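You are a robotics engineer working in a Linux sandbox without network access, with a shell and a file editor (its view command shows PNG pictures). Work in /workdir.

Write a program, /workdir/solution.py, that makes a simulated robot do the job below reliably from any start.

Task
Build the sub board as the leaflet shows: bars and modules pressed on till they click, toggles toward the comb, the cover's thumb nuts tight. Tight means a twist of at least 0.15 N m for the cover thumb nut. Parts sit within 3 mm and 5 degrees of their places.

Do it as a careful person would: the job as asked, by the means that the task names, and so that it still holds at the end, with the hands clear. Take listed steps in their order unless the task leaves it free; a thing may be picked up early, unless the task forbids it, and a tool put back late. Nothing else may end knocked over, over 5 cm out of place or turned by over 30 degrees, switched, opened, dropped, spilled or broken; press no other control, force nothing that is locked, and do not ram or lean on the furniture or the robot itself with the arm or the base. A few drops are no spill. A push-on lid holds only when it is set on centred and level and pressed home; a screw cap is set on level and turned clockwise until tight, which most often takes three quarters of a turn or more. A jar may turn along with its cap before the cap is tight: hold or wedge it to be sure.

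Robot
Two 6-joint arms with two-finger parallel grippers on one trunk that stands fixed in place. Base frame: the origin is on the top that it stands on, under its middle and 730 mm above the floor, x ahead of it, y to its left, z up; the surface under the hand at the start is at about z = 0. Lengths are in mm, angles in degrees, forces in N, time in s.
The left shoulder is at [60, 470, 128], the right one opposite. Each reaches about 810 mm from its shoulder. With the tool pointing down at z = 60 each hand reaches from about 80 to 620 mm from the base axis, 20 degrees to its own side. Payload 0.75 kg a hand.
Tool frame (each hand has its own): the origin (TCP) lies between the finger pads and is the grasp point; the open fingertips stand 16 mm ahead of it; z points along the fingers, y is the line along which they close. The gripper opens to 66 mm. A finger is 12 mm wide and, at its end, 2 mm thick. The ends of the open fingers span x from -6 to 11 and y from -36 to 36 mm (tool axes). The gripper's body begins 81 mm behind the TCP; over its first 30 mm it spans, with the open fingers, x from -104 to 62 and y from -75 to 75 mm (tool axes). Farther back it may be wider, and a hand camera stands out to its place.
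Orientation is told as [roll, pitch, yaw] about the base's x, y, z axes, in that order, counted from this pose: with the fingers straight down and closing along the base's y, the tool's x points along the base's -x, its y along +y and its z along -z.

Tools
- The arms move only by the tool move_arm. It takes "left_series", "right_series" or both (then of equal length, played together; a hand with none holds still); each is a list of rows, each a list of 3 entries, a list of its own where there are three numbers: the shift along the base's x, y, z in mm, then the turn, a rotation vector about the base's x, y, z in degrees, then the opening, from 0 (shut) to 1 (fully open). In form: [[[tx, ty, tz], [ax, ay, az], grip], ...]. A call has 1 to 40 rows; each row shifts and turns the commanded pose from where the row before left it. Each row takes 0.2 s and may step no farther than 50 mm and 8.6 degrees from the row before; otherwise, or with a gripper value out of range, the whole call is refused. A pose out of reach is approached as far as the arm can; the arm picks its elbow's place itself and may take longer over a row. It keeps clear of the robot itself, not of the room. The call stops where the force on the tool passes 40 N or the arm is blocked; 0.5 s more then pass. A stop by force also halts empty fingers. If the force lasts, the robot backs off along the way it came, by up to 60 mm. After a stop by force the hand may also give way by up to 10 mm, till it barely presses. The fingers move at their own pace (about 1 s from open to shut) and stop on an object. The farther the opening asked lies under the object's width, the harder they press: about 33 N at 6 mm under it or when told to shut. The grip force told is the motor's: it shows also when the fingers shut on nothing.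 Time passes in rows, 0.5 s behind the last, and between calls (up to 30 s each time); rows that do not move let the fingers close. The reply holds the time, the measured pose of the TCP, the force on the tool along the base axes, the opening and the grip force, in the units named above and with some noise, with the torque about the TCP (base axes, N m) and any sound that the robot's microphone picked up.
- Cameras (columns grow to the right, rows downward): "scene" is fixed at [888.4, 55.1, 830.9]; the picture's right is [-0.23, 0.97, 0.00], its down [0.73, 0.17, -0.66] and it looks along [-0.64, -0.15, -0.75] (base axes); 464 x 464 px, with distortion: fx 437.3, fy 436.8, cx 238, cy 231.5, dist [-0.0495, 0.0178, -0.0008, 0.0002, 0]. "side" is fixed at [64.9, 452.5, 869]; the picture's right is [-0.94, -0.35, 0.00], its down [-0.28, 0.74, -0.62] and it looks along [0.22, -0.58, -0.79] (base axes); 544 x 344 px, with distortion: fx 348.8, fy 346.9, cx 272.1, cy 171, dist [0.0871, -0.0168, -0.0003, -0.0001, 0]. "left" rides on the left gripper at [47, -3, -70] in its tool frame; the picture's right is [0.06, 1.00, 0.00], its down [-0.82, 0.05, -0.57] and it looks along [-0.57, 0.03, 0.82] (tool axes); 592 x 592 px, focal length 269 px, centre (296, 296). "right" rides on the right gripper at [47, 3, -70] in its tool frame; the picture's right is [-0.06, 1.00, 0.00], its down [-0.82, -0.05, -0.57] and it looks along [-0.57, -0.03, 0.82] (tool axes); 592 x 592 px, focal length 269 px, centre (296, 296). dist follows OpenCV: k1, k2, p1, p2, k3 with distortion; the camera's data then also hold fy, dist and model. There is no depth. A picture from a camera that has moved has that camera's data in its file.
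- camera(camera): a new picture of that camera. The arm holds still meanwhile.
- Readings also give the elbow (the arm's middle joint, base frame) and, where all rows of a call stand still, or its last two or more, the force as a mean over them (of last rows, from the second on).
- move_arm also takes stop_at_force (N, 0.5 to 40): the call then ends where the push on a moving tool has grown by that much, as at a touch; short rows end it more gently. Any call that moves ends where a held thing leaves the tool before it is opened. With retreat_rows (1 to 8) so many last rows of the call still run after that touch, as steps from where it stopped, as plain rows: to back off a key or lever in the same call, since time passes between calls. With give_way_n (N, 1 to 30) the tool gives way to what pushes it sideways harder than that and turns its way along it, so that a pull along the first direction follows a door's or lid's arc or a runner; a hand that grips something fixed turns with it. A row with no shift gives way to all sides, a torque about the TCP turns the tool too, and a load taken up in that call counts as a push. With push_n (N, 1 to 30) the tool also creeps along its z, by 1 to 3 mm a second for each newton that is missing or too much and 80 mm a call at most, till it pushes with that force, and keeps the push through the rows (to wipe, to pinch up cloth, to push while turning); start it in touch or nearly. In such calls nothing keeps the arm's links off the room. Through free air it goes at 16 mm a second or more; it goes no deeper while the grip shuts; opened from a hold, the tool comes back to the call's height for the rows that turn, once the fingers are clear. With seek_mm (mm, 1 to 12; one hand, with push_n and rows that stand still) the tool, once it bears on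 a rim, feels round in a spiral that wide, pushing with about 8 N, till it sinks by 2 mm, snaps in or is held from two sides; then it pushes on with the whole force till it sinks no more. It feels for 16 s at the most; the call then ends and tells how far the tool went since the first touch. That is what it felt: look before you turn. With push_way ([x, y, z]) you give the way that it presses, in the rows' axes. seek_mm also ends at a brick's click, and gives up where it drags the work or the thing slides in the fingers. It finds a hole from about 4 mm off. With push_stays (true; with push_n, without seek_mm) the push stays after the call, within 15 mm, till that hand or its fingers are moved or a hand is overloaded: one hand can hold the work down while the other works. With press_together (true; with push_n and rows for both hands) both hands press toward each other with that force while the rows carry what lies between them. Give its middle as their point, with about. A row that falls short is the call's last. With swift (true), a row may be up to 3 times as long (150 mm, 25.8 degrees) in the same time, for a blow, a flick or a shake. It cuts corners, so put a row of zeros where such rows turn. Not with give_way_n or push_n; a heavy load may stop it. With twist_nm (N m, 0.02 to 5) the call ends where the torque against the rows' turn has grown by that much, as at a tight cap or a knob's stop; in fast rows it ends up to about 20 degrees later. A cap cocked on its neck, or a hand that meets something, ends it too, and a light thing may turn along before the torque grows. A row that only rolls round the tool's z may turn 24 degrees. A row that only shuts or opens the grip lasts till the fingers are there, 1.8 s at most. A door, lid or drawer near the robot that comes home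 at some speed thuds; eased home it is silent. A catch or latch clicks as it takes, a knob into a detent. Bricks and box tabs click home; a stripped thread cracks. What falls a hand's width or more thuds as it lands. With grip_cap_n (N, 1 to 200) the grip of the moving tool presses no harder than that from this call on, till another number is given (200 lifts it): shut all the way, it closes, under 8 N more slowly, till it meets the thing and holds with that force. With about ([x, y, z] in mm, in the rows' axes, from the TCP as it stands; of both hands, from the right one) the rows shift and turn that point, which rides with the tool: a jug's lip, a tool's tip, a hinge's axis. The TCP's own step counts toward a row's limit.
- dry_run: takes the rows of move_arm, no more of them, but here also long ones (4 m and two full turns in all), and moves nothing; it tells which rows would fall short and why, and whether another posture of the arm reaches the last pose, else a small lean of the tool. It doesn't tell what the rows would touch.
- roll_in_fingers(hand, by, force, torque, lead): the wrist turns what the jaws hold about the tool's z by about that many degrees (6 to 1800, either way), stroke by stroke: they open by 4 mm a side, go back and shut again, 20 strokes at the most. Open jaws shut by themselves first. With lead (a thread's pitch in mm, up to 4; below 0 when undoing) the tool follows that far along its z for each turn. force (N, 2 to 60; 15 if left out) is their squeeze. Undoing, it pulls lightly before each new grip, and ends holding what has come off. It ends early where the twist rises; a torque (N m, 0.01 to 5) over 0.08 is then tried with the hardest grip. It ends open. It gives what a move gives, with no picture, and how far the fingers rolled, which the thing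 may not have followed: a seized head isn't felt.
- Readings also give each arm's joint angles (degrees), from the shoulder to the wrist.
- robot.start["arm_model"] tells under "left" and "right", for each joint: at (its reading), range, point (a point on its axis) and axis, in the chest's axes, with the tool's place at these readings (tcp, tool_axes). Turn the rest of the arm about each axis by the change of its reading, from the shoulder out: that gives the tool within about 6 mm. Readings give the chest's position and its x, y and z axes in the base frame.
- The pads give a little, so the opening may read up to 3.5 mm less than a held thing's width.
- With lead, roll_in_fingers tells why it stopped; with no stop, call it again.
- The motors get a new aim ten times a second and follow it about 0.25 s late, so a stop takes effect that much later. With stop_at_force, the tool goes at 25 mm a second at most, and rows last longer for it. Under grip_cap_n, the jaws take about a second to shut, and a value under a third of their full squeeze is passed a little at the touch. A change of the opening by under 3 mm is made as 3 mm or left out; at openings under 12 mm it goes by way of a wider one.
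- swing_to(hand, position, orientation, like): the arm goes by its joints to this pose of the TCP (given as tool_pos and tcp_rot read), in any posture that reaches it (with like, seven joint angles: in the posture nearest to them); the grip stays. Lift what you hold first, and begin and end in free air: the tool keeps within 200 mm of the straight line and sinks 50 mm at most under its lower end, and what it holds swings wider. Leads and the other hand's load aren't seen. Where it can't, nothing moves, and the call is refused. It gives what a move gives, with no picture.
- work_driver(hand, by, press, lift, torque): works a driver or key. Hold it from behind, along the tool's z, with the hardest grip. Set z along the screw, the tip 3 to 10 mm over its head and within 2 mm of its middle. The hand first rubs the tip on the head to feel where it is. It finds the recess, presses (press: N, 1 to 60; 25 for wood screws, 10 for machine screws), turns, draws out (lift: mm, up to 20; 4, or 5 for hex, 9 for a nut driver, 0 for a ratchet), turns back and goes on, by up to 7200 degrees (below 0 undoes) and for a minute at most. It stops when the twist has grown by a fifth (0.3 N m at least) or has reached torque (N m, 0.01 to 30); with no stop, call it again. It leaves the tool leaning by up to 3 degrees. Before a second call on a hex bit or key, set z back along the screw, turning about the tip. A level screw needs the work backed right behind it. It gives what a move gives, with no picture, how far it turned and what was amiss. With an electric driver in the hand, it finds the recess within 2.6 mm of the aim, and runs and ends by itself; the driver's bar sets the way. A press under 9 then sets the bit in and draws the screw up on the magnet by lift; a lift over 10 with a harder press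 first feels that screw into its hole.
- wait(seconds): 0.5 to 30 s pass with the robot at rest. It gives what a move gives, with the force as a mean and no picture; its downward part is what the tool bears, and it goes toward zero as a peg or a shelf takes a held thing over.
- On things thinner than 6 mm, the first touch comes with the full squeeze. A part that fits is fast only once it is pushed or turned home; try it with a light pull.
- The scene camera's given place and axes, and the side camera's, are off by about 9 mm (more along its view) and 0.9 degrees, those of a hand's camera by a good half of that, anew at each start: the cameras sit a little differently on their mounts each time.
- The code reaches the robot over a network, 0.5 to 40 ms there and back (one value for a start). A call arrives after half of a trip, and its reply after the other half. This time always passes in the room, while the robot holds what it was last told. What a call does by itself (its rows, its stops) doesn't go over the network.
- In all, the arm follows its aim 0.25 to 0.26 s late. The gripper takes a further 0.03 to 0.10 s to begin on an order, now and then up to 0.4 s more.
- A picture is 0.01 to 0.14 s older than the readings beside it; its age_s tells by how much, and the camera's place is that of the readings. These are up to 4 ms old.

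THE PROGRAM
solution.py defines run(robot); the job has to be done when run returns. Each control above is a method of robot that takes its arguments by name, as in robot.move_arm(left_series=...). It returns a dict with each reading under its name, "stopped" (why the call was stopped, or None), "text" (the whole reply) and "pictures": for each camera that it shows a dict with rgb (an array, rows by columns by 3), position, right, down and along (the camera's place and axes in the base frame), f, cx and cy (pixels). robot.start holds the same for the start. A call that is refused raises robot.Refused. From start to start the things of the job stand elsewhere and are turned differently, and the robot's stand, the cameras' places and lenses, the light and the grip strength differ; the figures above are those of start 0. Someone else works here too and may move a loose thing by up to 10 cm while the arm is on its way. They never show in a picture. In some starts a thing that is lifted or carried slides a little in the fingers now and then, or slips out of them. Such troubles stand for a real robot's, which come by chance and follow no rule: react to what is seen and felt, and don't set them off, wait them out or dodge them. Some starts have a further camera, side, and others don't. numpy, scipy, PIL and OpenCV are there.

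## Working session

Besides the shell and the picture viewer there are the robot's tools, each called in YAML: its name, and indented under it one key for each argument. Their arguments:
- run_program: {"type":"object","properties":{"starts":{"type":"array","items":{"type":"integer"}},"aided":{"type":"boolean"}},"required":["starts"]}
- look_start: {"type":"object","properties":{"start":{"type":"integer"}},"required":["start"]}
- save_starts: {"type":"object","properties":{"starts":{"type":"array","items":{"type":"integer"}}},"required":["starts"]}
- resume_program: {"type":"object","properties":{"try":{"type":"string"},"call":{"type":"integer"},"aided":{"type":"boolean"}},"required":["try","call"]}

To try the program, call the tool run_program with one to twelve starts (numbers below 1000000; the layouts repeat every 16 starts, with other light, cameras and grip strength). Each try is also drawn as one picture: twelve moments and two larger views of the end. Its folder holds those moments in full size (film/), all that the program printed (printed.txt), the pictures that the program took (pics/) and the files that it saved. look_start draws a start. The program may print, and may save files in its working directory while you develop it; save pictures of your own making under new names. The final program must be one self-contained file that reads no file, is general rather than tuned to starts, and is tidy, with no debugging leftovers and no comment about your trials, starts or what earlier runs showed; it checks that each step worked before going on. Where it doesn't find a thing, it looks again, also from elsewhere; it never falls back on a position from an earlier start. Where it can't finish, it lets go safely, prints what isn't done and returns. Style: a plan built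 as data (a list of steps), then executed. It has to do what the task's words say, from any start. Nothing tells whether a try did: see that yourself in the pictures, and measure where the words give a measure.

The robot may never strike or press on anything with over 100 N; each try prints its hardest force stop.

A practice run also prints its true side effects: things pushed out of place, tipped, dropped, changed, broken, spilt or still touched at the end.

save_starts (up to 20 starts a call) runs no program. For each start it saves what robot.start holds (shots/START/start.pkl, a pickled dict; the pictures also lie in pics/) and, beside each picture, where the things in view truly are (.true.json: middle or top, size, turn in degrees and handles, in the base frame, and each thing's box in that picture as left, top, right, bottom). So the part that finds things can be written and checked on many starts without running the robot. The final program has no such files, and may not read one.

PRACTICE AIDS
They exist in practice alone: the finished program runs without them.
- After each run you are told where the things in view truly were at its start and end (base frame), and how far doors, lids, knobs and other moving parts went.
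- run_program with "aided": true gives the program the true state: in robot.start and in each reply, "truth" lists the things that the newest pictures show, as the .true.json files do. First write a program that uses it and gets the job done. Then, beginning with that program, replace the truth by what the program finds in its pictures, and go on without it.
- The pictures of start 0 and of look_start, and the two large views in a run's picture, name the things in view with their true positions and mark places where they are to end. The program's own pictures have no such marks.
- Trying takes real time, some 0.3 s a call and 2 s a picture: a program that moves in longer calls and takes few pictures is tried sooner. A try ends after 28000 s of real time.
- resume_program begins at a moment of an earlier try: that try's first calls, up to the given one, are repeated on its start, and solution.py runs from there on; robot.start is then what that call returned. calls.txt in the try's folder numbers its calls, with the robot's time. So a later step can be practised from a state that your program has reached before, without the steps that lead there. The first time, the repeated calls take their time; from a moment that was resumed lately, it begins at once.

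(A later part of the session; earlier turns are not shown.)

View /workdir/v/a.png

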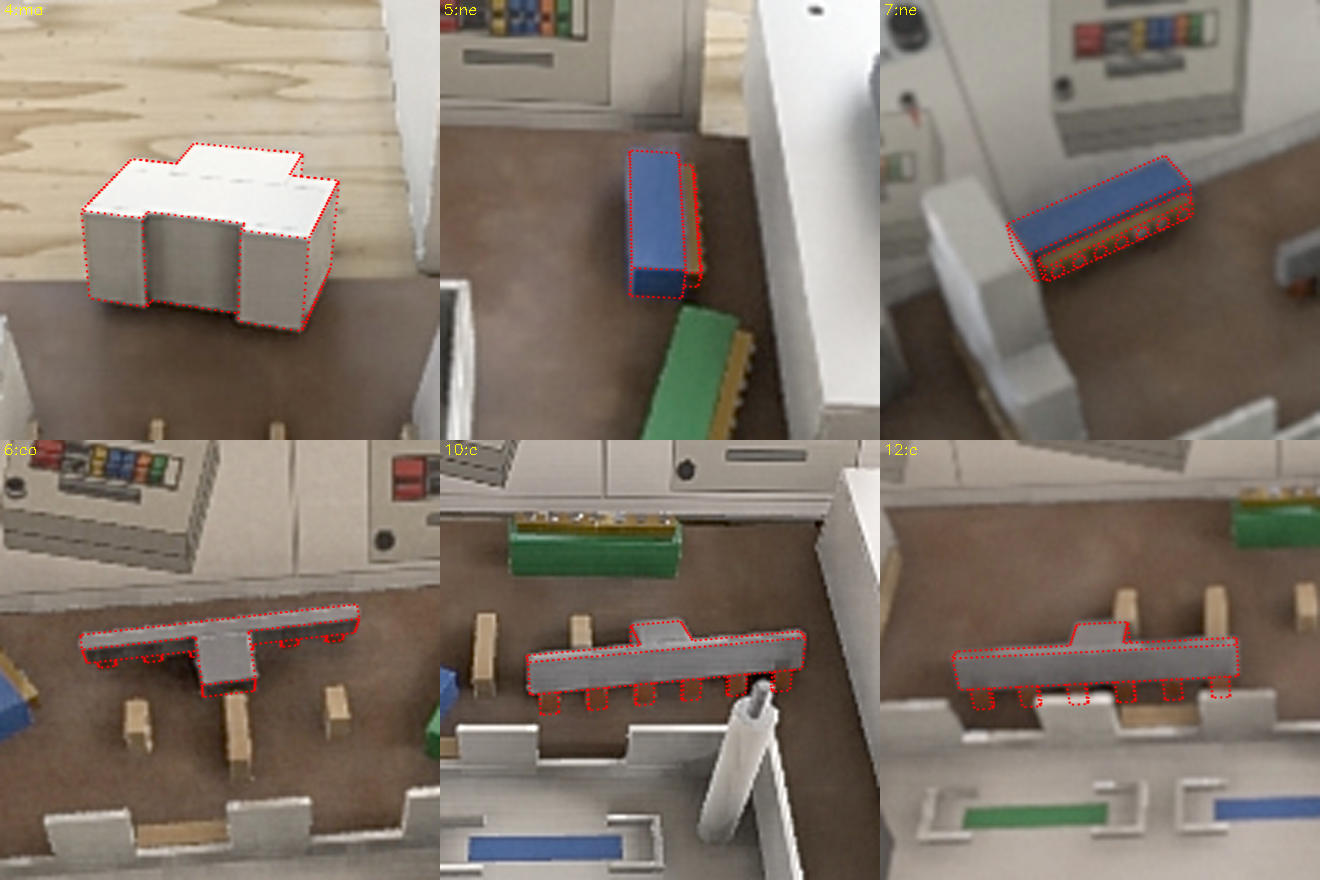

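```bash
cd /workdir/dev; cat src/30_vision.py; grep -n "^def \|^class " src/10_geometry.py
```

```text
# ----------------------------------------------------------------------------------------------
# Pictures, and fitting shapes to their edges
# ----------------------------------------------------------------------------------------------
class View:
    """A picture, its camera's frame, and the fingers that stand in front of it."""

    def __init__(self, picture, frame, blinds=()):
        self.rgb = np.asarray(picture['rgb'], np.float32)
        self.focal = picture['f']
        self.centre = np.array([picture['cx'], picture['cy']]) - 0.5
        if np.any(picture.get('dist', 0)):
            lens = np.array([[self.focal, 0, self.centre[0]], [0, picture['fy'], self.centre[1]], [0, 0, 1]])
            ideal = lens.copy()
            ideal[1, 1] = self.focal
            self.rgb = cv2.undistort(self.rgb, lens, np.asarray(picture['dist'], float), None, ideal)
        self.size = np.array(self.rgb.shape[1::-1])
        self.frame, self.blinds, self.located = frame, blinds, False

    @property
    def eye(self):
        return self.frame[:3, 3]

    def project(self, points):
        local = carry(inverse(self.frame), points)
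        depth = local[..., 2]
        return self.centre + self.focal * local[..., :2] / np.maximum(depth, 1e-3)[..., None], depth

    def inside(self, pixels, margin=0):
        return np.all((pixels >= margin) & (pixels <= self.size - 1 - margin), axis=-1)

    def local_rays(self, pixels):
        return np.c_[(pixels - self.centre) / self.focal, np.ones(len(pixels))]

    def rays(self, pixels):
        return self.local_rays(pixels) @ self.frame[:3, :3].T

    def blind_depth(self, pixels):
        """How far along each pixel's ray a finger begins."""
        rays, depth = self.local_rays(pixels), np.full(len(pixels), np.inf)
        for planes in self.blinds:
            rate = rays @ planes[:, :3].T
            reach = -planes[:, 3] / np.where(np.abs(rate) < 1e-9, 1e-9, rate)
            enter = np.where(rate < 0, reach, 0).max(1)
            leave = np.where(rate >= 0, reach, np.inf).min(1)
            depth = np.where(enter < leave, np.minimum(depth, enter), depth)
        return depth

    def sample(self, pixels):
        grid = pixels.astype(np.float32).reshape(len(pixels), -1, 2)
        values = cv2.remap(self.rgb, grid, None, cv2.INTER_LINEAR, borderMode=cv2.BORDER_REPLICATE)
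        return values.reshape(pixels.shape[:-1] + (3,))


Edges = namedtuple('Edges', 'points tangents owner contrast weight')


def even_out(edges):
    """Lessens the weight of long straight edges, whose points all share one error."""
    lines = np.c_[edges.tangents, np.cross(edges.points, edges.tangents)]
    which = np.unique(np.round(lines, 2), axis=0, return_inverse=True)[1].ravel()
    edges.weight[:] *= np.maximum(np.bincount(which, edges.weight)[which] / 3, 1) ** -0.75


def image_normals(view, points, tangents):
    pixels, depth = view.project(points)
    way = unit(view.project(points + 0.1 * tangents)[0] - pixels)
    return pixels, np.c_[-way[:, 1], way[:, 0]], depth


def seen_edges(view, body, scene, most=700):
    """The body's edge points that show in the view, and the change of colour expected across each."""
    points, tangents, owner = body.shape.edges(carry(inverse(body.frame), view.eye))
    world, way = carry(body.frame, points), tangents @ body.frame[:3, :3].T
    pixels, normals, depth = image_normals(view, world, way)
    length = np.linalg.norm(np.cross(way, unit(world - view.eye)), axis=1) * body.shape.spacing * view.focal
    length /= np.maximum(depth, 1)
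    rows = np.flatnonzero(view.inside(pixels, 4) & (depth > 15) & (length > 0.25))
    rows = rows[::len(rows) // (4 * most) + 1]
    across = np.array([-1.4, -0.12, 0.12, 1.4])
    probes = (pixels[rows, None] + across[:, None] * normals[rows, None]).reshape(-1, 2)
    hits = cast([body] + [b for b in scene if b.name != body.name], view.eye, view.rays(probes))
    reach, material, own = hits.depth.reshape(-1, 4), hits.material.reshape(-1, 4), hits.body.reshape(-1, 4) == 0
    facing, depth = hits.normal.reshape(-1, 4, 3), depth[rows]
    reach = np.minimum(reach, 1e5)

    def differ(i, j, jump):
        return ((material[:, i] != material[:, j]) | ((facing[:, i] * facing[:, j]).sum(1) < 0.6)
                | (np.abs(reach[:, i] - reach[:, j]) > jump))

    stroke = owner[rows] < 0
    slack = 0.5 + depth / 200
    on_it = ((np.abs(reach[:, 1:3] - depth[:, None]) < slack[:, None]) & own[:, 1:3]).any(1)
    good = on_it & (reach[:, 1:3].min(1) > depth - slack) & (stroke | differ(1, 2, 2 * slack))
    wide = (pixels[rows, None] + np.array([-3, 3])[:, None] * normals[rows, None]).reshape(-1, 2)
    good &= view.blind_depth(wide).reshape(-1, 2).min(1) > depth
    colour = PALETTE[material] * (0.65 + 0.35 * facing[..., 2:])
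    contrast = np.log(colour[:, 2] / colour[:, 1])
    same = material[:, 1] == material[:, 2]
    contrast[(material[:, 1:3] < 0).any(1) | stroke] = 0
    weight = np.minimum(length[rows] / 4, 1.0) * np.where(same & ~stroke, 0.4, 1.0)
    weight *= np.where(differ(0, 1, 12 * slack) | differ(2, 3, 12 * slack), 0.25, 1.0)
    keep = np.flatnonzero(good)
    keep = keep[::len(keep) // most + 1]
    rows = rows[keep]
    return Edges(points[rows], tangents[rows], owner[rows], contrast[keep], weight[keep])


STEP = 0.5


def edge_profiles(view, pixels, normals, edges, span):
    """How well the picture shows each edge, at half-pixel steps across it."""
    steps = np.arange(-span - 2.5, span + 2.6, STEP)
    spots = pixels[:, None] + steps[:, None] * normals[:, None]
    along = 1.3 * np.c_[normals[:, 1], -normals[:, 0]][:, None]
    colour = (view.sample(spots) + view.sample(spots + along) + view.sample(spots - along)) / 3
    x = np.arange(-5, 6) * STEP
    bell = np.exp(-x ** 2 / (2 * 0.7 ** 2))
    level = cv2.filter2D(colour, -1, np.full((1, 11), 1 / 11))[:, 5:-5] + 25
    slope = cv2.filter2D(colour, -1, (x * bell / (x * x * bell).sum())[None])[:, 5:-5]
    slope /= cv2.blur(level, (21, 1))
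    size = np.linalg.norm(edges.contrast, axis=1)[:, None]
    signed = (slope * unit(edges.contrast)[:, None]).sum(2)
    vague = np.clip(1 - size / 1.2, 0.1, 1)
    response = np.maximum(signed, 0) * (1 - vague) + vague * np.linalg.norm(slope, axis=2)
    dark = edges.owner < 0
    if dark.any():
        curve = (x * x - (x * x * bell).sum() / bell.sum()) * bell
        ridge = cv2.filter2D(colour[dark], -1, (curve / np.abs(curve).sum())[None])[:, 5:-5] / level[dark]
        response[dark] = 3 * np.maximum(ridge.mean(2), 0)
    return response ** 2 / (response ** 2 + 0.06 ** 2), response


def profile_peaks(quality, response, span):
    """Offsets of the profiles' peaks, and their strength (zero where there is no peak)."""
    left, mid, right = response[:, :-2], response[:, 1:-1], response[:, 2:]
    peak = (mid > left) & (mid >= right)
    fine = np.where(peak, 0.5 * (right - left) / np.maximum(2 * mid - left - right, 1e-9), 0)
    places = (np.arange(1, response.shape[1] - 1) + fine) * STEP - span
    beside = cv2.dilate(mid, np.ones((1, 11), np.uint8))
    strength = np.where(peak, quality[:, 1:-1] * mid / np.maximum(beside, 1e-9), 0)
    best = np.argsort(-strength, axis=1)[:, :8]
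    return np.take_along_axis(places, best, 1), np.take_along_axis(strength, best, 1)


def edge_rates(view, world, normals, pivot):
    """Pixels that each edge point moves across its edge as its body is nudged about pivot."""
    local = carry(inverse(view.frame), world)
    push = np.c_[normals, -(normals * local[:, :2]).sum(1) / local[:, 2]] * (view.focal / local[:, 2:])
    push = push @ view.frame[:3, :3].T
    return np.c_[push, np.cross(world - pivot, push) * RAD]


def match_peaks(places, strength, expected, width):
    """Each edge point's likeliest offset, and how far to trust it."""
    odds = strength * np.exp(-0.5 * ((places - expected[:, None]) / width) ** 2)
    best = odds.argmax(1)
    rows = np.arange(len(best))
    return places[rows, best], odds[rows, best] ** 2 / (odds.sum(1) + 0.15) ** 2 * 1.3, odds[rows, best]


Fit = namedtuple('Fit', 'step spread score support')
PIXEL_NOISE = 1.3


def fit_step(rates, weight, quality, response, span, mean, spread, rng, search, thorough):
    """The small step, near a prior, that best lays edge points on their peaks."""
    places, strength = profile_peaks(quality, response, span)
    stiffness = np.linalg.inv(spread)
    starts = [np.zeros(6)]
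    if search:
        some = np.arange(len(weight))[::len(weight) // 250 + 1]
        blur = max(1.2, span / 12)
        soft = cv2.GaussianBlur(cv2.dilate(quality[some], np.ones((1, 3), np.uint8)), (0, 1), blur / STEP)
        trials = mean + rng.normal(size=(search, 6)) @ np.linalg.cholesky(spread).T
        for narrow in (0.35, 0.15, 0):
            moves = trials @ rates[some].T
            index = np.clip(np.rint((moves + span) / STEP), 0, soft.shape[1] - 1).astype(int)
            worth = (soft[np.arange(len(some)), index] * (np.abs(moves) < span)) @ weight[some]
            worth *= 1 - 0.004 * (((trials - mean) @ stiffness) * (trials - mean)).sum(1)
            order, leaders = np.argsort(-worth)[:300], []
            while len(order) and len(leaders) < (24 if narrow else 5):
                leaders.append(order[0])
                order = order[np.sqrt(((moves[order] - moves[order[0]]) ** 2).mean(1)) > blur]
            trials = trials[leaders]
            if narrow:
                jitter = rng.normal(size=(len(trials), search // 40, 6)) @ np.linalg.cholesky(spread).T
                jitter[:, 0] = 0
                trials = (trials[:, None] + narrow * jitter).reshape(-1, 6)
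        starts += list(trials)

    def refined(step, widths):
        for width in widths:
            target, trust, _ = match_peaks(places, strength, rates @ step, width)
            scaled = rates.T * (trust * weight / PIXEL_NOISE ** 2)
            total = scaled @ rates + stiffness
            step = np.linalg.solve(total, scaled @ target + stiffness @ mean)
        score = match_peaks(places, strength, rates @ step, 0.8)[2] @ weight
        worth = score - 0.25 * (step - mean) @ stiffness @ (step - mean)
        return worth, Fit(step, np.linalg.inv(total), score / weight.sum(), weight.sum())

    fits = [refined(step, (2.5, 2.0, 1.5, 1.2, 1.0, 0.8) if search else (1.5, 1.2, 1.0, 0.8, 0.8)) for step in starts]
    best = max(fits, key=lambda fit: fit[0])[1]
    if thorough:
        sizes, ways = np.linalg.eigh(best.spread)
        fits += [refined(best.step + k * np.sqrt(sizes[i]) * ways[:, i], (1.0, 1.0, 0.8, 0.8))
                 for i in (-1, -2) for k in (-12, -9, -6, -4, 4, 6, 9, 12)]
    return max(fits, key=lambda fit: fit[0])[1]


def fit_frame(start, spread, measure, search=2000, rounds=3, thorough=False):
    """Fits a frame near start. measure(frame, span) gives rates, weights and profiles of edge points."""
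    rng, frame, fit = np.random.default_rng(1), start, Fit(np.zeros(6), spread, 0.0, 0.0)
    wide = spread
    for k in range(rounds):
        hunt = search if k == 0 or (k == 1 and np.trace(wide) > 0) else 0
        found = measure(frame, wide if hunt else None)
        if found is None:
            return start, Fit(np.zeros(6), spread, 0.0, 0.0)
        rates, weight, quality, response, span = found
        mean = offset(start, frame)
        fit = fit_step(rates, weight, quality, response, span, mean if k == 0 or not hunt else 0 * mean,
                       wide if hunt else spread, rng, hunt, thorough and k < 2)
        frame = nudged(frame, fit.step)
        wide = spread * (0.12 if span > 14 and k == 0 and rounds > 3 else 0)
    return frame, fit


def measure_edges(groups, spread, sign=1):
    """Profiles for groups of (view, world points, world tangents, edges, pivot)."""
    placed = []
    for view, world, way, edges, pivot in groups:
        if len(world):
            pixels, normals, _ = image_normals(view, world, way)
            placed.append((view, pixels, normals, edges, sign * edge_rates(view, world, normals, pivot)))
    if sum(len(p[1]) for p in placed) < 8:
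        return None
    rates = np.vstack([p[4] for p in placed])
    span = 5
    if spread is not None:
        span = int(np.clip(2.6 * np.percentile(np.sqrt(((rates @ spread) * rates).sum(1)), 80) + 2, 6, 60))
    profiles = [edge_profiles(*p[:4], span) for p in placed]
    return (rates, np.concatenate([p[3].weight for p in placed]), np.vstack([p[0] for p in profiles]),
            np.vstack([p[1] for p in profiles]), span)


def edge_group(view, body, scene, pivot, most=700):
    edges = seen_edges(view, body, scene, most)
    return view, carry(body.frame, edges.points), edges.tangents @ body.frame[:3, :3].T, edges, pivot


def fit_camera(view, marks, scene, spread, search=2000, rounds=3):
    """Moves the view's camera so that the marks, bodies with known places, match the picture."""
    def measure(frame, wide):
        view.frame = frame
        return measure_edges([edge_group(view, mark, scene, view.eye) for mark in marks], wide, -1)

    view.frame, fit = fit_frame(view.frame, spread, measure, search, rounds)
    return fit


def fit_body(views, body, scene, spread, search=2000, rounds=3, thorough=False):
    """The body's frame that matches the views best. It turns about its middle, as spread says."""
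    centre = pose(body.shape.middle)

    def measure(frame, wide):
        trial = body.moved(frame @ inverse(centre))
        groups = [edge_group(view, trial, scene, frame[:3, 3], 400) for view in views]
        for group in groups if thorough else ():
            even_out(group[3])
        return measure_edges(groups, wide)

    frame, fit = fit_frame(body.frame @ centre, spread, measure, search, rounds, thorough)
    return frame @ inverse(centre), fit


def doubt(shift, rotation, axes=np.eye(3)):
    """A covariance for nudges, from standard deviations along and about the given axes."""
    both = np.kron(np.eye(2), axes)
    return both @ np.diag(np.r_[np.ones(3) * shift, np.ones(3) * rotation] ** 2) @ both.T
17:def unit(v):
22:def turn(rotvec):
26:def rotvec(matrix):
30:def pose(place=(0, 0, 0), axes=np.eye(3)):
36:def inverse(frame):
40:def carry(frame, points):
44:def carry_all(frames, points):
48:def shifted(frame, shift):
52:def nudged(frame, step):
57:def offset(frame, start):
62:def angle(a, b):
66:def swing(start, end):
74:def line(start, end, count=12):
80:def wrapped(degrees):
99:def box(x, y, z, material, sharp=True):
105:def rod(x, y, diameter, z, material, sharp=True):
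109:def around(middle, width):
113:def paint(z):
117:def lattice(solid, spacing):
124:class Shape:
222:class Body:
239:def cast(bodies, eye, rays):
```

```bash
cd /workdir/dev; cat src/35_search.py; cat t12.py; cat lib.py | head -70
```

```text
# ----------------------------------------------------------------------------------------------
# Searching pictures for a part: by its colours first, then by its edges
# ----------------------------------------------------------------------------------------------
WORK_AREA = np.array([(30, -640, -5), (640, 400, 130)])
CELL = 2
Skin = namedtuple('Skin', 'points normals material area')
Find = namedtuple('Find', 'frame fit fill worth')
NEUTRAL = [MATERIALS.index(name) for name in ('white', 'case', 'grey', 'steel', 'black', 'gloss', 'dark')]
BELIEVED = 0.72


def tint(rgb):
    """Two measures of hue and one of brightness."""
    red, green, blue = np.moveaxis(np.log(np.asarray(rgb, np.float32) + 12), -1, 0)
    return np.stack([red - blue, green - (red + blue) / 2, (red + green + blue) / 3], axis=-1)


def tint_density(tints, usual, glossy):
    """How likely each tint is for a material whose usual tint is given."""
    hue = np.hypot(*usual[:2])
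    way = usual[:2] / max(hue, 1e-6)
    widths = np.array([0.06 + 0.12 * hue, 0.02 + 0.05 * hue, 0.6 if glossy else 0.38], np.float32)
    away = tints - usual.astype(np.float32)
    if hue > 0.15:
        away = away @ np.array([[way[0], -way[1], 0], [way[1], way[0], 0], [0, 0, 1]], np.float32)
    return (1 + ((away / widths) ** 2).sum(-1) / 6) ** -4.5 / widths.prod()


@functools.cache
def skin_of(shape):
    """Sample points of a shape's outside, each with the area that it stands for."""
    pitch, rows = shape.radius / 45, []
    for axis, side in itertools.product(range(3), (1, -1)):
        ticks = [np.arange(low + pitch / 2, high, pitch) for low, high in shape.bounds.T]
        ticks[axis] = [shape.middle[axis]]
        eye = shape.middle + 2000 * side * np.eye(3)[axis]
        rays = (np.array(list(itertools.product(*ticks))) - eye) / 2000
        depth, solid, normal = shape.cast(eye, rays)
        met = np.isfinite(depth)
        rows.append(np.c_[eye + rays[met] * depth[met, None], normal[met], shape.material[solid[met]],
                          pitch ** 2 * np.abs(normal[met, axis])])
    rows, kept = np.vstack(rows), []
    for material in np.unique(rows[:, 6]):
        own = np.random.default_rng(0).permutation(rows[rows[:, 6] == material])
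        share = len(own) / len(rows)
        kept.append(own[:int(220 * share) + 14])
        kept[-1][:, 7] *= len(own) / len(kept[-1]) * (2.5 if share < 0.1 else 1)
    kept = np.vstack(kept).astype(np.float32)
    return Skin(kept[:, :3], kept[:, 3:6], kept[:, 6].astype(int), kept[:, 7])


class Evidence:
    """For each spot of a view: how much more it looks like each material than like the known scene."""

    def __init__(self, view, scene):
        self.view = view
        self.size = view.size // CELL
        columns, rows = np.meshgrid(*(np.arange(n) for n in self.size))
        pixels = CELL * np.c_[columns.ravel(), rows.ravel()] + (CELL - 1) / 2
        self.rays = view.rays(pixels)
        hits = cast(scene, view.eye, self.rays)
        blind = cv2.erode(view.blind_depth(pixels).reshape(rows.shape), np.ones((3, 3), np.uint8)).ravel()
        self.depth = np.minimum(hits.depth, blind)
        self.material = np.where(blind < hits.depth, MATERIALS.index('black'), hits.material)
        self.open = (blind > hits.depth) & np.isfinite(hits.depth)
        tints = tint(cv2.resize(view.rgb, tuple(self.size), interpolation=cv2.INTER_AREA)).reshape(-1, 3)
        usual = tint(PALETTE)
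        some = np.flatnonzero(self.open & (self.depth < 2 * view.eye[2]) & (hits.normal[:, 2] > 0.7))[::7]
        for _ in range(5 if len(some) else 0):
            away = tints[some] - usual[self.material[some]]
            agree = np.exp(-0.5 * ((away / (0.1, 0.05, 0.4)) ** 2).sum(1))
            usual += agree @ away / (agree.sum() + 5)
        self.density = np.array([tint_density(tints, colour - 0.15 * Z, name == 'gloss')
                                 for name, colour in zip(MATERIALS, usual)])
        self.weigh()
        self.drop_large(False)

    def weigh(self):
        expected = np.zeros(len(self.depth), np.float32)
        for material in np.unique(self.material[self.material >= 0]):
            near = cv2.dilate((self.material == material).astype(np.uint8).reshape(self.size[::-1]), None)
            expected = np.maximum(expected, self.density[material] * near.ravel())
        anything = expected + 0.1 * self.density.max(0) + 0.1
        self.odds = np.maximum(np.log(self.density / anything + 1e-6), -2.3) / 2.3 * self.open

    def drop_large(self, everywhere):
        """Leaves out unexplained patches that are too wide for a small part, or only those of the floor."""
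        strange = (self.odds[NEUTRAL].max(0) > 0.2) | (self.material == MATERIALS.index('dark'))
        width = int(48 * self.view.focal / max(self.view.eye[2], 60) / CELL)
        patches = cv2.medianBlur(strange.astype(np.uint8).reshape(self.size[::-1]), 5)
        patches = cv2.morphologyEx(patches, cv2.MORPH_OPEN, cv2.getStructuringElement(cv2.MORPH_ELLIPSE, (width, width)))
        aside = self.view.eye[1] + self.rays[:, 1] * np.minimum(self.depth, 1e4) < BOARD_Y[0] - 30
        self.open &= (cv2.dilate(patches, None, iterations=2).ravel() == 0) | ~(everywhere | aside)
        self.odds *= self.open

    def add(self, body):
        hits = cast([body], self.view.eye, self.rays)
        first = hits.depth < self.depth
        self.depth[first], self.material[first] = hits.depth[first], hits.material[first]
        self.weigh()

    def likeness(self, skin, frames):
        """For each frame: the area of the skin that looks right less what looks wrong, and all that shows."""
        seen = (inverse(self.view.frame) @ frames).astype(np.float32)
        local = carry_all(seen, skin.points)
        depth = np.maximum(local[..., 2], 1)
        facing = -np.einsum('fnk,fnk->fn', skin.normals @ np.swapaxes(seen[:, :3, :3], 1, 2), local)
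        column, row = (((self.view.centre[k] + 0.5 + self.view.focal * local[..., k] / depth) / CELL).astype(int)
                       for k in (0, 1))
        inside = (column > 0) & (column < self.size[0]) & (row > 0) & (row < self.size[1])
        index = np.where(inside, row * self.size[0] + column, 0)
        shows = inside & (depth < self.depth[index] + 4) & self.open[index]
        area = np.maximum(facing, 0) / np.linalg.norm(local, axis=2) * skin.area * shows
        area *= 0.35 + 0.65 * np.maximum(frames[:, 2, :3].astype(np.float32) @ skin.normals.T, 0)
        return (area * self.odds[skin.material, index]).sum(1), area.sum(1)

    def spots(self, skin, near, reach):
        """Points of the known scene that seem hidden by the skin's materials, their rays, and how surely."""
        odds = self.odds[np.unique(skin.material)].max(0).astype(np.float32).reshape(self.size[::-1])
        odds = cv2.blur(odds, (3, 3)).ravel()
        rows = np.flatnonzero((odds > 0.3) & self.open)
        points = self.view.eye + self.rays[rows] * self.depth[rows, None]
        wanted = (np.all((points > WORK_AREA[0]) & (points < WORK_AREA[1]), axis=1)
                  & (np.linalg.norm(points[:, :2] - near[:2], axis=1) < reach))
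        return np.c_[points, self.rays[rows], odds[rows] ** 2 * self.depth[rows] ** 2][wanted]


def laid_down(shape, relief, places, axes):
    """Frames of a shape with these axes and its middle over these places, lowered till it touches."""
    frames = pose(places - axes @ shape.middle, axes)
    points = carry_all(frames, shape.points[::len(shape.points) // 200 + 1])
    frames[:, 2, 3] -= (points[..., 2] - relief.under(points, -2)).min(1)
    return frames


def difference(kind, frames, frame):
    """How far the part's corners move at most between each of the frames and frame, twins counted alike."""
    corners = np.array(list(itertools.product(*kind.shape.bounds.T)))
    there = carry_all(frame @ np.array(kind.twins), corners)
    return np.linalg.norm(carry_all(frames, corners)[:, None] - there, axis=3).max(2).min(1)


def leaders(kind, frames, worth, among, count):
    """The best frames that are unlike each other and not all at one spot."""
    order, best = np.flatnonzero(among)[np.argsort(-worth[among])[:600]], []
    places = carry_all(frames, kind.shape.middle[None])[:, 0, :2]
    while len(order) and len(best) < count:
        best.append(order[0])
        order = order[difference(kind, frames[order], frames[best[-1]]) > 0.4 * kind.shape.radius]
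        same_spot = np.linalg.norm(places - places[best[-1]], axis=1) < kind.shape.radius
        if same_spot[best].sum() >= 0.6 * count:
            order = order[~same_spot[order]]
    return best


def guesses(kind, evidence, relief, near, reach, spurned):
    """The likeliest frames of a part by its colours, level ones and leaning ones."""
    rng, shape, skin = np.random.default_rng(2), kind.shape, skin_of(kind.shape)
    spots = [e.spots(skin, near, reach) for e in evidence]
    evidence = [e for e, found in zip(evidence, spots) if len(found) > 3]
    if not evidence:
        return []

    def chance(places):
        """Less for places off the board's end, and near those that have been looked into."""
        odds = np.exp(np.minimum(places[:, 1] - BOARD_Y[0] + 50, 0) / 35)
        for place in spurned:
            odds[np.linalg.norm(places[:, :2] - place[:2], axis=1) < 1.3 * shape.radius] *= 0.02
        return odds

    total, spots = 2500, np.vstack(spots)
    weights = spots[:, 6] * chance(spots)
    spots = spots[rng.choice(len(spots), total, p=weights / weights.sum())]
    rests = np.array([swing(down, -Z) for down, _ in kind.rests])
    axes = turn(rng.uniform(0, 360, (total, 1)) * Z) @ rests[rng.integers(len(rests), size=total)]
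    height = np.abs(axes[:, 2]) @ (shape.bounds[1] - shape.bounds[0]) * rng.uniform(0.3, 1, total)
    places = spots[:, :3] + spots[:, 3:6] * (height / np.minimum(spots[:, 5], -0.3))[:, None]
    for scale, count in ((1, 40), (0.6, 26), (0.35, 16), (0.2, 12), (0.1, 8), (0, 6)):
        frames = laid_down(shape, relief, places, axes)
        worth = sum(e.likeness(skin, frames)[0] for e in evidence)
        worth = np.where(frames[:, 2, 3] < 110, np.minimum(worth, worth * chance(places)), -np.inf)
        rest = np.array([angle(axes @ down, -Z) < 1 for down, _ in kind.rests])
        level = rest.any(0)
        best = leaders(kind, frames, worth, level, count) + leaders(kind, frames, worth, ~level, count // 2)
        best = list(dict.fromkeys(best + [i for own in rest for i in leaders(kind, frames, worth, own, count // 6)]))
        if scale:
            parents = np.repeat(best, 30)
            jitter = rng.normal(size=(len(parents), 6)) * scale * np.r_[[0.3 * shape.radius] * 3, 25, 25, 25]
            jitter[:, 3:5] *= rng.random((len(parents), 1)) < np.where(level[parents, None], 0.25, 1)
            jitter[::30] = 0
            places, axes = places[parents] + jitter[:, :3], turn(jitter[:, 3:]) @ axes[parents]
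    return [frames[i] for i in best if worth[i] > 0.3 * worth.max() > 0]


def confirm(part, frame, evidence, scene, relief, spread):
    """Fits the part's edges near frame, lying level if it will, and weighs the result."""
    shape, skin = part.shape, skin_of(part.shape)
    views = [e.view for e in evidence if e.likeness(skin, frame[None])[1][0] > 0.1 * shape.radius ** 2]

    def weighed(frame, fit):
        right, area = np.sum([e.likeness(skin, frame[None]) for e in evidence], axis=0)[:, 0]
        fill = right / max(area, 0.35 * shape.radius ** 2)
        hover = frame[2, 3] - laid_down(shape, relief, carry(frame, shape.middle), frame[None, :3, :3])[0, 2, 3]
        return Find(frame, fit, fill, fit.score * min(1, fit.support / 12) + fill / 2 - max(abs(hover) - 2, 0) / 30)

    free = weighed(*fit_body(views, part.moved(frame), scene, spread, 600))
    axes = free.frame[:3, :3]
    down = min((axes @ down for down, _ in part.kind.rests), key=lambda down: down[2])
    if angle(down, -Z) > 16 or free.worth < BELIEVED - 0.25:
        return free
    frame = laid_down(shape, relief, carry(free.frame, shape.middle), (swing(down, -Z) @ axes)[None])[0]
    level = weighed(*fit_body(views, part.moved(frame), scene, doubt((2, 2, 0.6), (0.4, 0.4, 3)), 200, 2))
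    return level if level.worth > free.worth - 0.04 else free._replace(worth=free.worth - 0.04)


def look_alikes(part, relief):
    """The part's frame, and for a small part also its frame upside down."""
    frames = [part.frame]
    if part.shape.radius < 25:
        axes = part.frame[:3, :3] @ turn(180 * Y)
        frames.append(laid_down(part.shape, relief, part.middle(), axes[None])[0])
    return frames


def search(part, evidence, scene, relief, near=np.zeros(2), reach=np.inf):
    """The best find of the part within reach of near, or None."""
    spurned = []
    for _ in range(3):
        frames = guesses(part.kind, evidence, relief, near, reach, spurned)
        finds = [confirm(part, frame, evidence, scene, relief, doubt(2 + part.shape.radius / 30, 5)) for frame in frames]
        best = max(finds, key=lambda find: find.worth, default=None)
        if best is None or best.worth > BELIEVED:
            return best
        spurned += [carry(frame, part.shape.middle) for frame in frames[:2]]
    return None


def search_all(parts, views, scene):
    """Gives frames to those of the parts that the views show: the large ones first, the surest first."""
    scene, evidence = list(scene), [Evidence(view, scene) for view in views]

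    def accept(part, find):
        part.frame = find.frame
        scene.append(part)
        for e in evidence:
            e.add(part)

    relief = Relief(scene)
    for part in parts:
        if part.nest is not None and part.last_seen is None:
            find = confirm(part, part.nest, evidence, scene, relief, doubt(1.5, 1))
            if find.worth > BELIEVED + 0.05:
                accept(part, find)
    for least in (1e6, 8e4, 2e4, 0):
        wanted = [part for part in parts if part.frame is None and np.ptp(part.shape.bounds, axis=0).prod() > least]
        if least == 2e4:
            for e in evidence:
                e.drop_large(True)
        while wanted:
            relief = Relief(scene)
            finds = [(search(part, evidence, scene, relief), part) for part in {p.shape: p for p in wanted}.values()]
            finds = sorted((pair for pair in finds if pair[0]), key=lambda pair: -pair[0].worth)
            taken = []
            for find, part in finds:
                if all(np.linalg.norm(carry(find.frame, part.shape.middle) - other.middle()) > other.shape.radius
                       for other in taken):
                    accept(part, find)
                    taken.append(part)
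            wanted = [part for part in wanted if part.frame is None and any(part.shape is p.shape for _, p in finds)]
exec(open('lib.py').read())
class Fake: pass
for n in map(int,sys.argv[1:]):
    vs,bases,R=survey(n); F=pickle.load(open(f'found{n}.pkl','rb')); parts=make_parts()
    rb=Fake(); rb.start=R[0][2]; b=Bench.__new__(Bench); b.arms={s:Arm(rb,s,bases[s]) for s in ('left','right')}; b.parts=parts; b.leaflet=LEAFLET; b.stand=Body('stand',STAND,bases['right'])
    for p in parts: p.frame=F[p.name]
    print('layout',n)
    for st in make_plan():
        if all(p.frame is None for p in parts if st.name in p.name and not p.seated): continue
        out=[]; t=time.time()
        for _ in range(7):
            p,leg=choose(b,st,[])
            if leg is None: out.append('NO ROUTE at %s tilt %d'%(p.middle().round(),angle(p.frame[:3,2],Z))); break
            tg=leg.target; a=p.frame@leg.grasp; c=tg@leg.grasp
            out.append('%s%s p%d %d>%d %s'%('' if st.name in p.name else 'MOVE '+p.name+' ',leg.arm.side[0],[q is leg.pinch for q in p.kind.pinches].index(True),angle(a[:3,2],-Z),angle(c[:3,2],-Z),'G' if leg.final else carry(tg,p.shape.middle).round().astype(int)[:2]))
            p.frame=tg
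            if leg.final: break
        p.frame=st.goal; p.seated=True
        if len(out)>2 or 'NO' in out[0]: print('  %-12s'%(p.name[:12]),' | '.join(out))
import sys,glob,pickle,os,time
for _f in sorted(glob.glob('/workdir/dev/src/*.py')): exec(compile(open(_f).read(),_f,'exec'))
np.set_printoptions(precision=2,suppress=True,linewidth=220)
_s=open('/workdir/dev/ba.py').read(); exec(_s[_s.index('def overlay'):_s.index('class Par')])
def start(n): return pickle.load(open(f'/workdir/shots/{n}/start.pkl','rb'))
def unpack(p): return dict(p,rgb=cv2.imdecode(p['rgb'],1))
def replay(d): return pickle.load(open(f'/workdir/runs/{d}/replay.pkl','rb'))
def rundir(pat): return os.path.basename(sorted(glob.glob(f'/workdir/runs/{pat}'))[-1])
def survey(n):
    """views of layout n"""
    d=rundir(f'01[12]_start{112+n}'); R=replay(d); out,base,mounts,bases=pickle.load(open(f'/workdir/runs/{d}/views.pkl','rb')); vs=[]
    for side,i,frame,bl,loc,j in out:
        v=View(unpack(R[i][2]['pictures'][side]),frame,bl); v.side=side; v.name=f'{n}{side[0]}{len(vs)}'; v.located=loc; vs.append(v)
    return vs,bases,R
import re
def truth(n):
    txt=open('/workdir/truth_all.txt').read().split('== start ')[1:]; sh={2:-50,10:50,11:50,13:50}.get(n,0); out=[]
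    for l in [t for t in txt if int(t.split()[0])==n][0].splitlines()[1:]:
        m=re.match(r'\s*(.*?) (\[.*?\]) (\[.*?\]) (\S+) (\S+) (\[.*?\])',l)
        out.append((m[1],np.array(eval(m[2]),float)-[0,sh,0],float(m[4]),float(m[5])))
    return out
def versus(name,shape,frame,T):
    c=carry(frame,shape.middle); ts=[t for t in T if t[0] in name]; t=min(ts,key=lambda t:np.linalg.norm(t[1]-c))
    return c-t[1],t[3],angle(frame[:3,2],Z),t[2],np.degrees(np.arctan2(-frame[1,1],-frame[0,1]))
def snaps(d):
    R=replay(d); out=[]
    for tag,i,side,frame,bl,F,*more in pickle.load(open(f'/workdir/runs/{d}/views.pkl','rb')):
        v=View(unpack(R[i][2]['pictures'][side]),frame,bl); v.name=str(i); v.tag=tag; v.i=i; v.F=F; v.side=side; v.more=more; out.append(v)
    return {v.i:v for v in out},R
def bodies_of(v):
    ps=make_parts()
    for p in ps: p.frame=v.F[p.name]
    return [p for p in ps if p.frame is not None]
def track(d,side):
    R=replay(d); S=np.array([60,470 if side=='left' else -470,127.9])
    def rd(r): return pose(r[side+'_tool_pos'],Rotation.from_euler('xyz',r[side+'_tcp_rot'],degrees=True).as_matrix()@FINGERS_DOWN)
    cmd=rd(R[0][2]); out=[]
    for i,(name,kw,r) in enumerate(R):
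        if name!='move_arm' or side+'_series' not in kw: continue
        if r['stopped']: break
        path=[solve_joints(S,cmd)]
        for t,a,g in kw[side+'_series']: cmd=nudged(cmd,np.r_[t,a]); path.append(solve_joints(S,cmd))
        q=solve_joints(S,rd(r)); out.append((i,np.array(path),q,np.r_[r[side+'_ft_force'],r[side+'_wrist_torque']],r['time'],gravity_load(S,q)))
    return out
def dbg(*a): pass
```

```bash
cd /workdir/dev; cat x6.py; cat mkres.py; cat lg.sh; grep -n "roll" ../runs/015_start0/log.txt | cut -c1-420; ls ../runs; grep -c . ../runs/015_start0/log.txt; grep RESULT ../runs/015_start0/log.txt | cut -c1-200
```

```text
def tr(*names): return str([(t['centre'],t['yaw'],t['tilt'],t['foot_top_z']) for t in REC.log[-1][2].get('truth',[]) if any(n in t['name'] for n in names)]).replace('.0','')
def spin(arm,deg,rows,**o):
    q=arm.commanded()+np.linspace(0,deg,rows+1)[1:,None]*np.eye(6)[5]
    return arm.play(linkage(arm.shoulder,q)[0],**o)
def tighten(bench,arm):
    t=arm.tool()
    for stroke in range(10):
        done=False
        while arm.joints[5]<140:
            spin(arm,16,2)
            tq=np.array(arm.reply['right_wrist_torque'])@arm.reading[:3,2]
            dbg('spin',stroke,arm.joints[5],arm.commanded()[5]-arm.joints[5],tq,arm.force,offset(arm.tool(),t)[:3],tr('nut','sub board'),arm.clicked)
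            if abs(tq)>0.4: done=True;break
        arm.set_opening(40)
        arm.held=None
        if done: break
        spin(arm,-150-arm.joints[5],16); dbg('back',np.array(arm.reply['right_wrist_torque'])@arm.reading[:3,2])
        arm.set_opening(0)
        dbg('regrip',arm.opening,offset(arm.tool(),t)[:3])
    arm.move(shifted(arm.tool(), 40 * Z))
def main(robot):
    bench, plan = Bench(robot, make_parts()), make_plan()
    bench.survey()
    bench.parts.sort(key=lambda p:'nut' in p.name and p.frame is not None and p.frame[1,3]>-400 and -1)
    for step in plan[-3:]:
        carry_out(bench, step); checkpoint(bench, step); dbg(tr('nut','sub board'))
    arm=bench.arms['right']
    for p,yaw in (((222,7,95),None),((354,-193,95),None),((288,-93,90),None)):
        bench.look_at(arm,p,150,yaw)
# mkres.py rundir call  -> res.py (embedded state)
import sys,pickle,base64
S=pickle.load(open(f'/workdir/runs/{sys.argv[1]}/states.pkl','rb'))
if len(sys.argv)<3: print([(s[0],s[1]) for s in S]); sys.exit()
k=[i for i,s in enumerate(S) if s[0]==int(sys.argv[2])][0]
open('res.py','w').write(f'''
import base64
DONE={k+1}
def restore(robot):
    P,A,base=pickle.loads(base64.b64decode({base64.b64encode(S[k][2])!r}))
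    b=Bench.__new__(Bench); b.robot=robot; b.parts=make_parts(); b.leaflet=LEAFLET.moved(LEAFLET.frame); b.table,b.stand=Body('table',TABLE,base),Body('stand',STAND,base); b.arms={{}}
    for p in b.parts: p.frame,p.seated,p.last_seen=P[p.name]
    for s,(c,l,d) in A.items():
        a=Arm(robot,s,base); a.calibration.__dict__.update(c); a.lag.__dict__.update(l); a.__dict__.update(d); b.arms[s]=a
    return b
''')
#!/bin/bash
# lg.sh rundir from to
sed 's/np.float[0-9]*//g; s/  */ /g' /workdir/runs/$1/log.txt | awk -F'[][]' -v a=${2:-0} -v b=${3:-99999} '$2>=a && $2<=b' | cut -c1-${W:-200}
569:[1070] roll [221.81   5.56 112.02] ['stops so far: 10, the hardest at 48 N', 'fingers rolled: 156.0', 'strokes: 5', 'stopped: the arm has no room for the strokes']
600:[1133] roll [ 357.59 -190.68  114.69] ['stops so far: 10, the hardest at 48 N', 'fingers rolled: 194.0', 'strokes: 5']
601:[1134] roll [ 355.53 -195.12  113.25] ['stops so far: 10, the hardest at 48 N', 'fingers rolled: 370.0', 'strokes: 3']
602:[1135] roll [ 352.76 -189.87  110.43] ['stops so far: 10, the hardest at 48 N', 'fingers rolled: 220.0', 'strokes: 5', 'stopped: the twist at the wrist rose to the torque asked for']
002_start14
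003_start0
004_start0
005_start0
006_start8
007_start3
008_start3
009_start106
010_start106
010_start107
011_start112
011_start113
011_start114
011_start115
012_start116
012_start117
012_start118
012_start119
012_start120
012_start121
012_start122
012_start123
012_start124
012_start125
012_start126
012_start127
013_start129
013_start138
014_start129
015_start0
015_start3
016_start0
017_start3
018_start0
019_start0
605
[73] RESULT cable entry 1 0.77 [-0.44 -1.02  1.97  0.69 -0.35 -0.06] [([376.0, -39.0, 35.0], 90.0, 0)]
[104] RESULT cable entry 2 0.70 [-0.18 -0.03  0.85  0.53 -1.2   0.13] [([376.0, -93.0, 38.0], 90.0, 1), ([376.0, -39.0, 35.0], 90.0, 0)]
[148] RESULT cable entry 0 0.63 [-0.74 -0.72  1.41  0.57  0.24  0.1 ] [([376.0, -149.0, 35.0], -90.0, 0), ([376.0, -93.0, 38.0], 90.0, 1), ([376.0, -39.0, 35.0], 90.0, 0)]
[399] RESULT earth bar 0.67 [ 0.02  0.49 -0.74  0.06 -0.04  0.24] [([348.0, -51.0, 32.0], -90.0, 0)]
[464] RESULT neutral bar 0.71 [-0.47  1.06 -0.77  1.91  1.26  0.26] [([348.0, -137.0, 32.0], 90.0, 0)]
[531] RESULT main switch 0.76 [-0.07 -0.8   0.79 -1.59 -0.14  0.2 ] [([288.0, -21.0, 61.0], -90.0, 2)]
[585] RESULT earth leakage breaker 0.73 [ 0.02 -0.17  0.62 -0.45  0.   -0.03] [([288.0, -57.0, 61.0], -90.0, 0)]
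[639] RESULT twenty five amp breaker 0.76 [-0.04  0.4   0.48  0.2   0.27  0.07] [([288.0, -84.0, 61.0], -90.0, 0)]
[693] RESULT first twenty amp breaker 0.79 [-0.01  0.3   0.52  0.45  0.05  0.03] [([288.0, -102.0, 61.0], -90.0, 1)]
[753] RESULT second twenty amp breaker 0.78 [-0.18  0.3   0.89  1.02  0.34  0.03] [([288.0, -121.0, 61.0], -90.0, 1), ([288.0, -102.0, 61.0], -90.0, 1)]
[871] RESULT ten amp breaker 0.82 [ 0.2  -1.3   0.84 -0.5  -1.38 -2.19] [([287.0, -139.0, 61.0], -92.0, 1)]
[927] RESULT six amp breaker 0.73 [-0.11  0.33  0.16  0.47  0.22 -0.13] [([288.0, -156.0, 61.0], -90.0, 0)]
[978] RESULT blank module 0.65 [-0.09  0.22 -0.63  0.05  0.1   0.06] [([288.0, -174.0, 57.0], -90.0, 1)]
[1008] RESULT comb busbar 0.48 [ 0.17  0.99 -1.97  1.1  -0.78 -0.7 ] [([243.0, -110.0, 73.0], -90.0, 6)]
[1032] RESULT sub board cover 0.67 [ 0.37  1.59  1.71  1.85 -0.19 -0.47] [([288.0, -91.0, 78.0], -90.0, 2)]
[1073] RESULT cover thumb nut 0 0.75 [ 0.11 -0.43  2.3  -0.5  -0.91 -0.01] []
[1138] RESULT cover thumb nut 1 0.67 [-1.14 -0.18  0.45 -0.52 -0.1   0.  ] [([355.0, -192.0, 101.0], 34.0, 0)]
```

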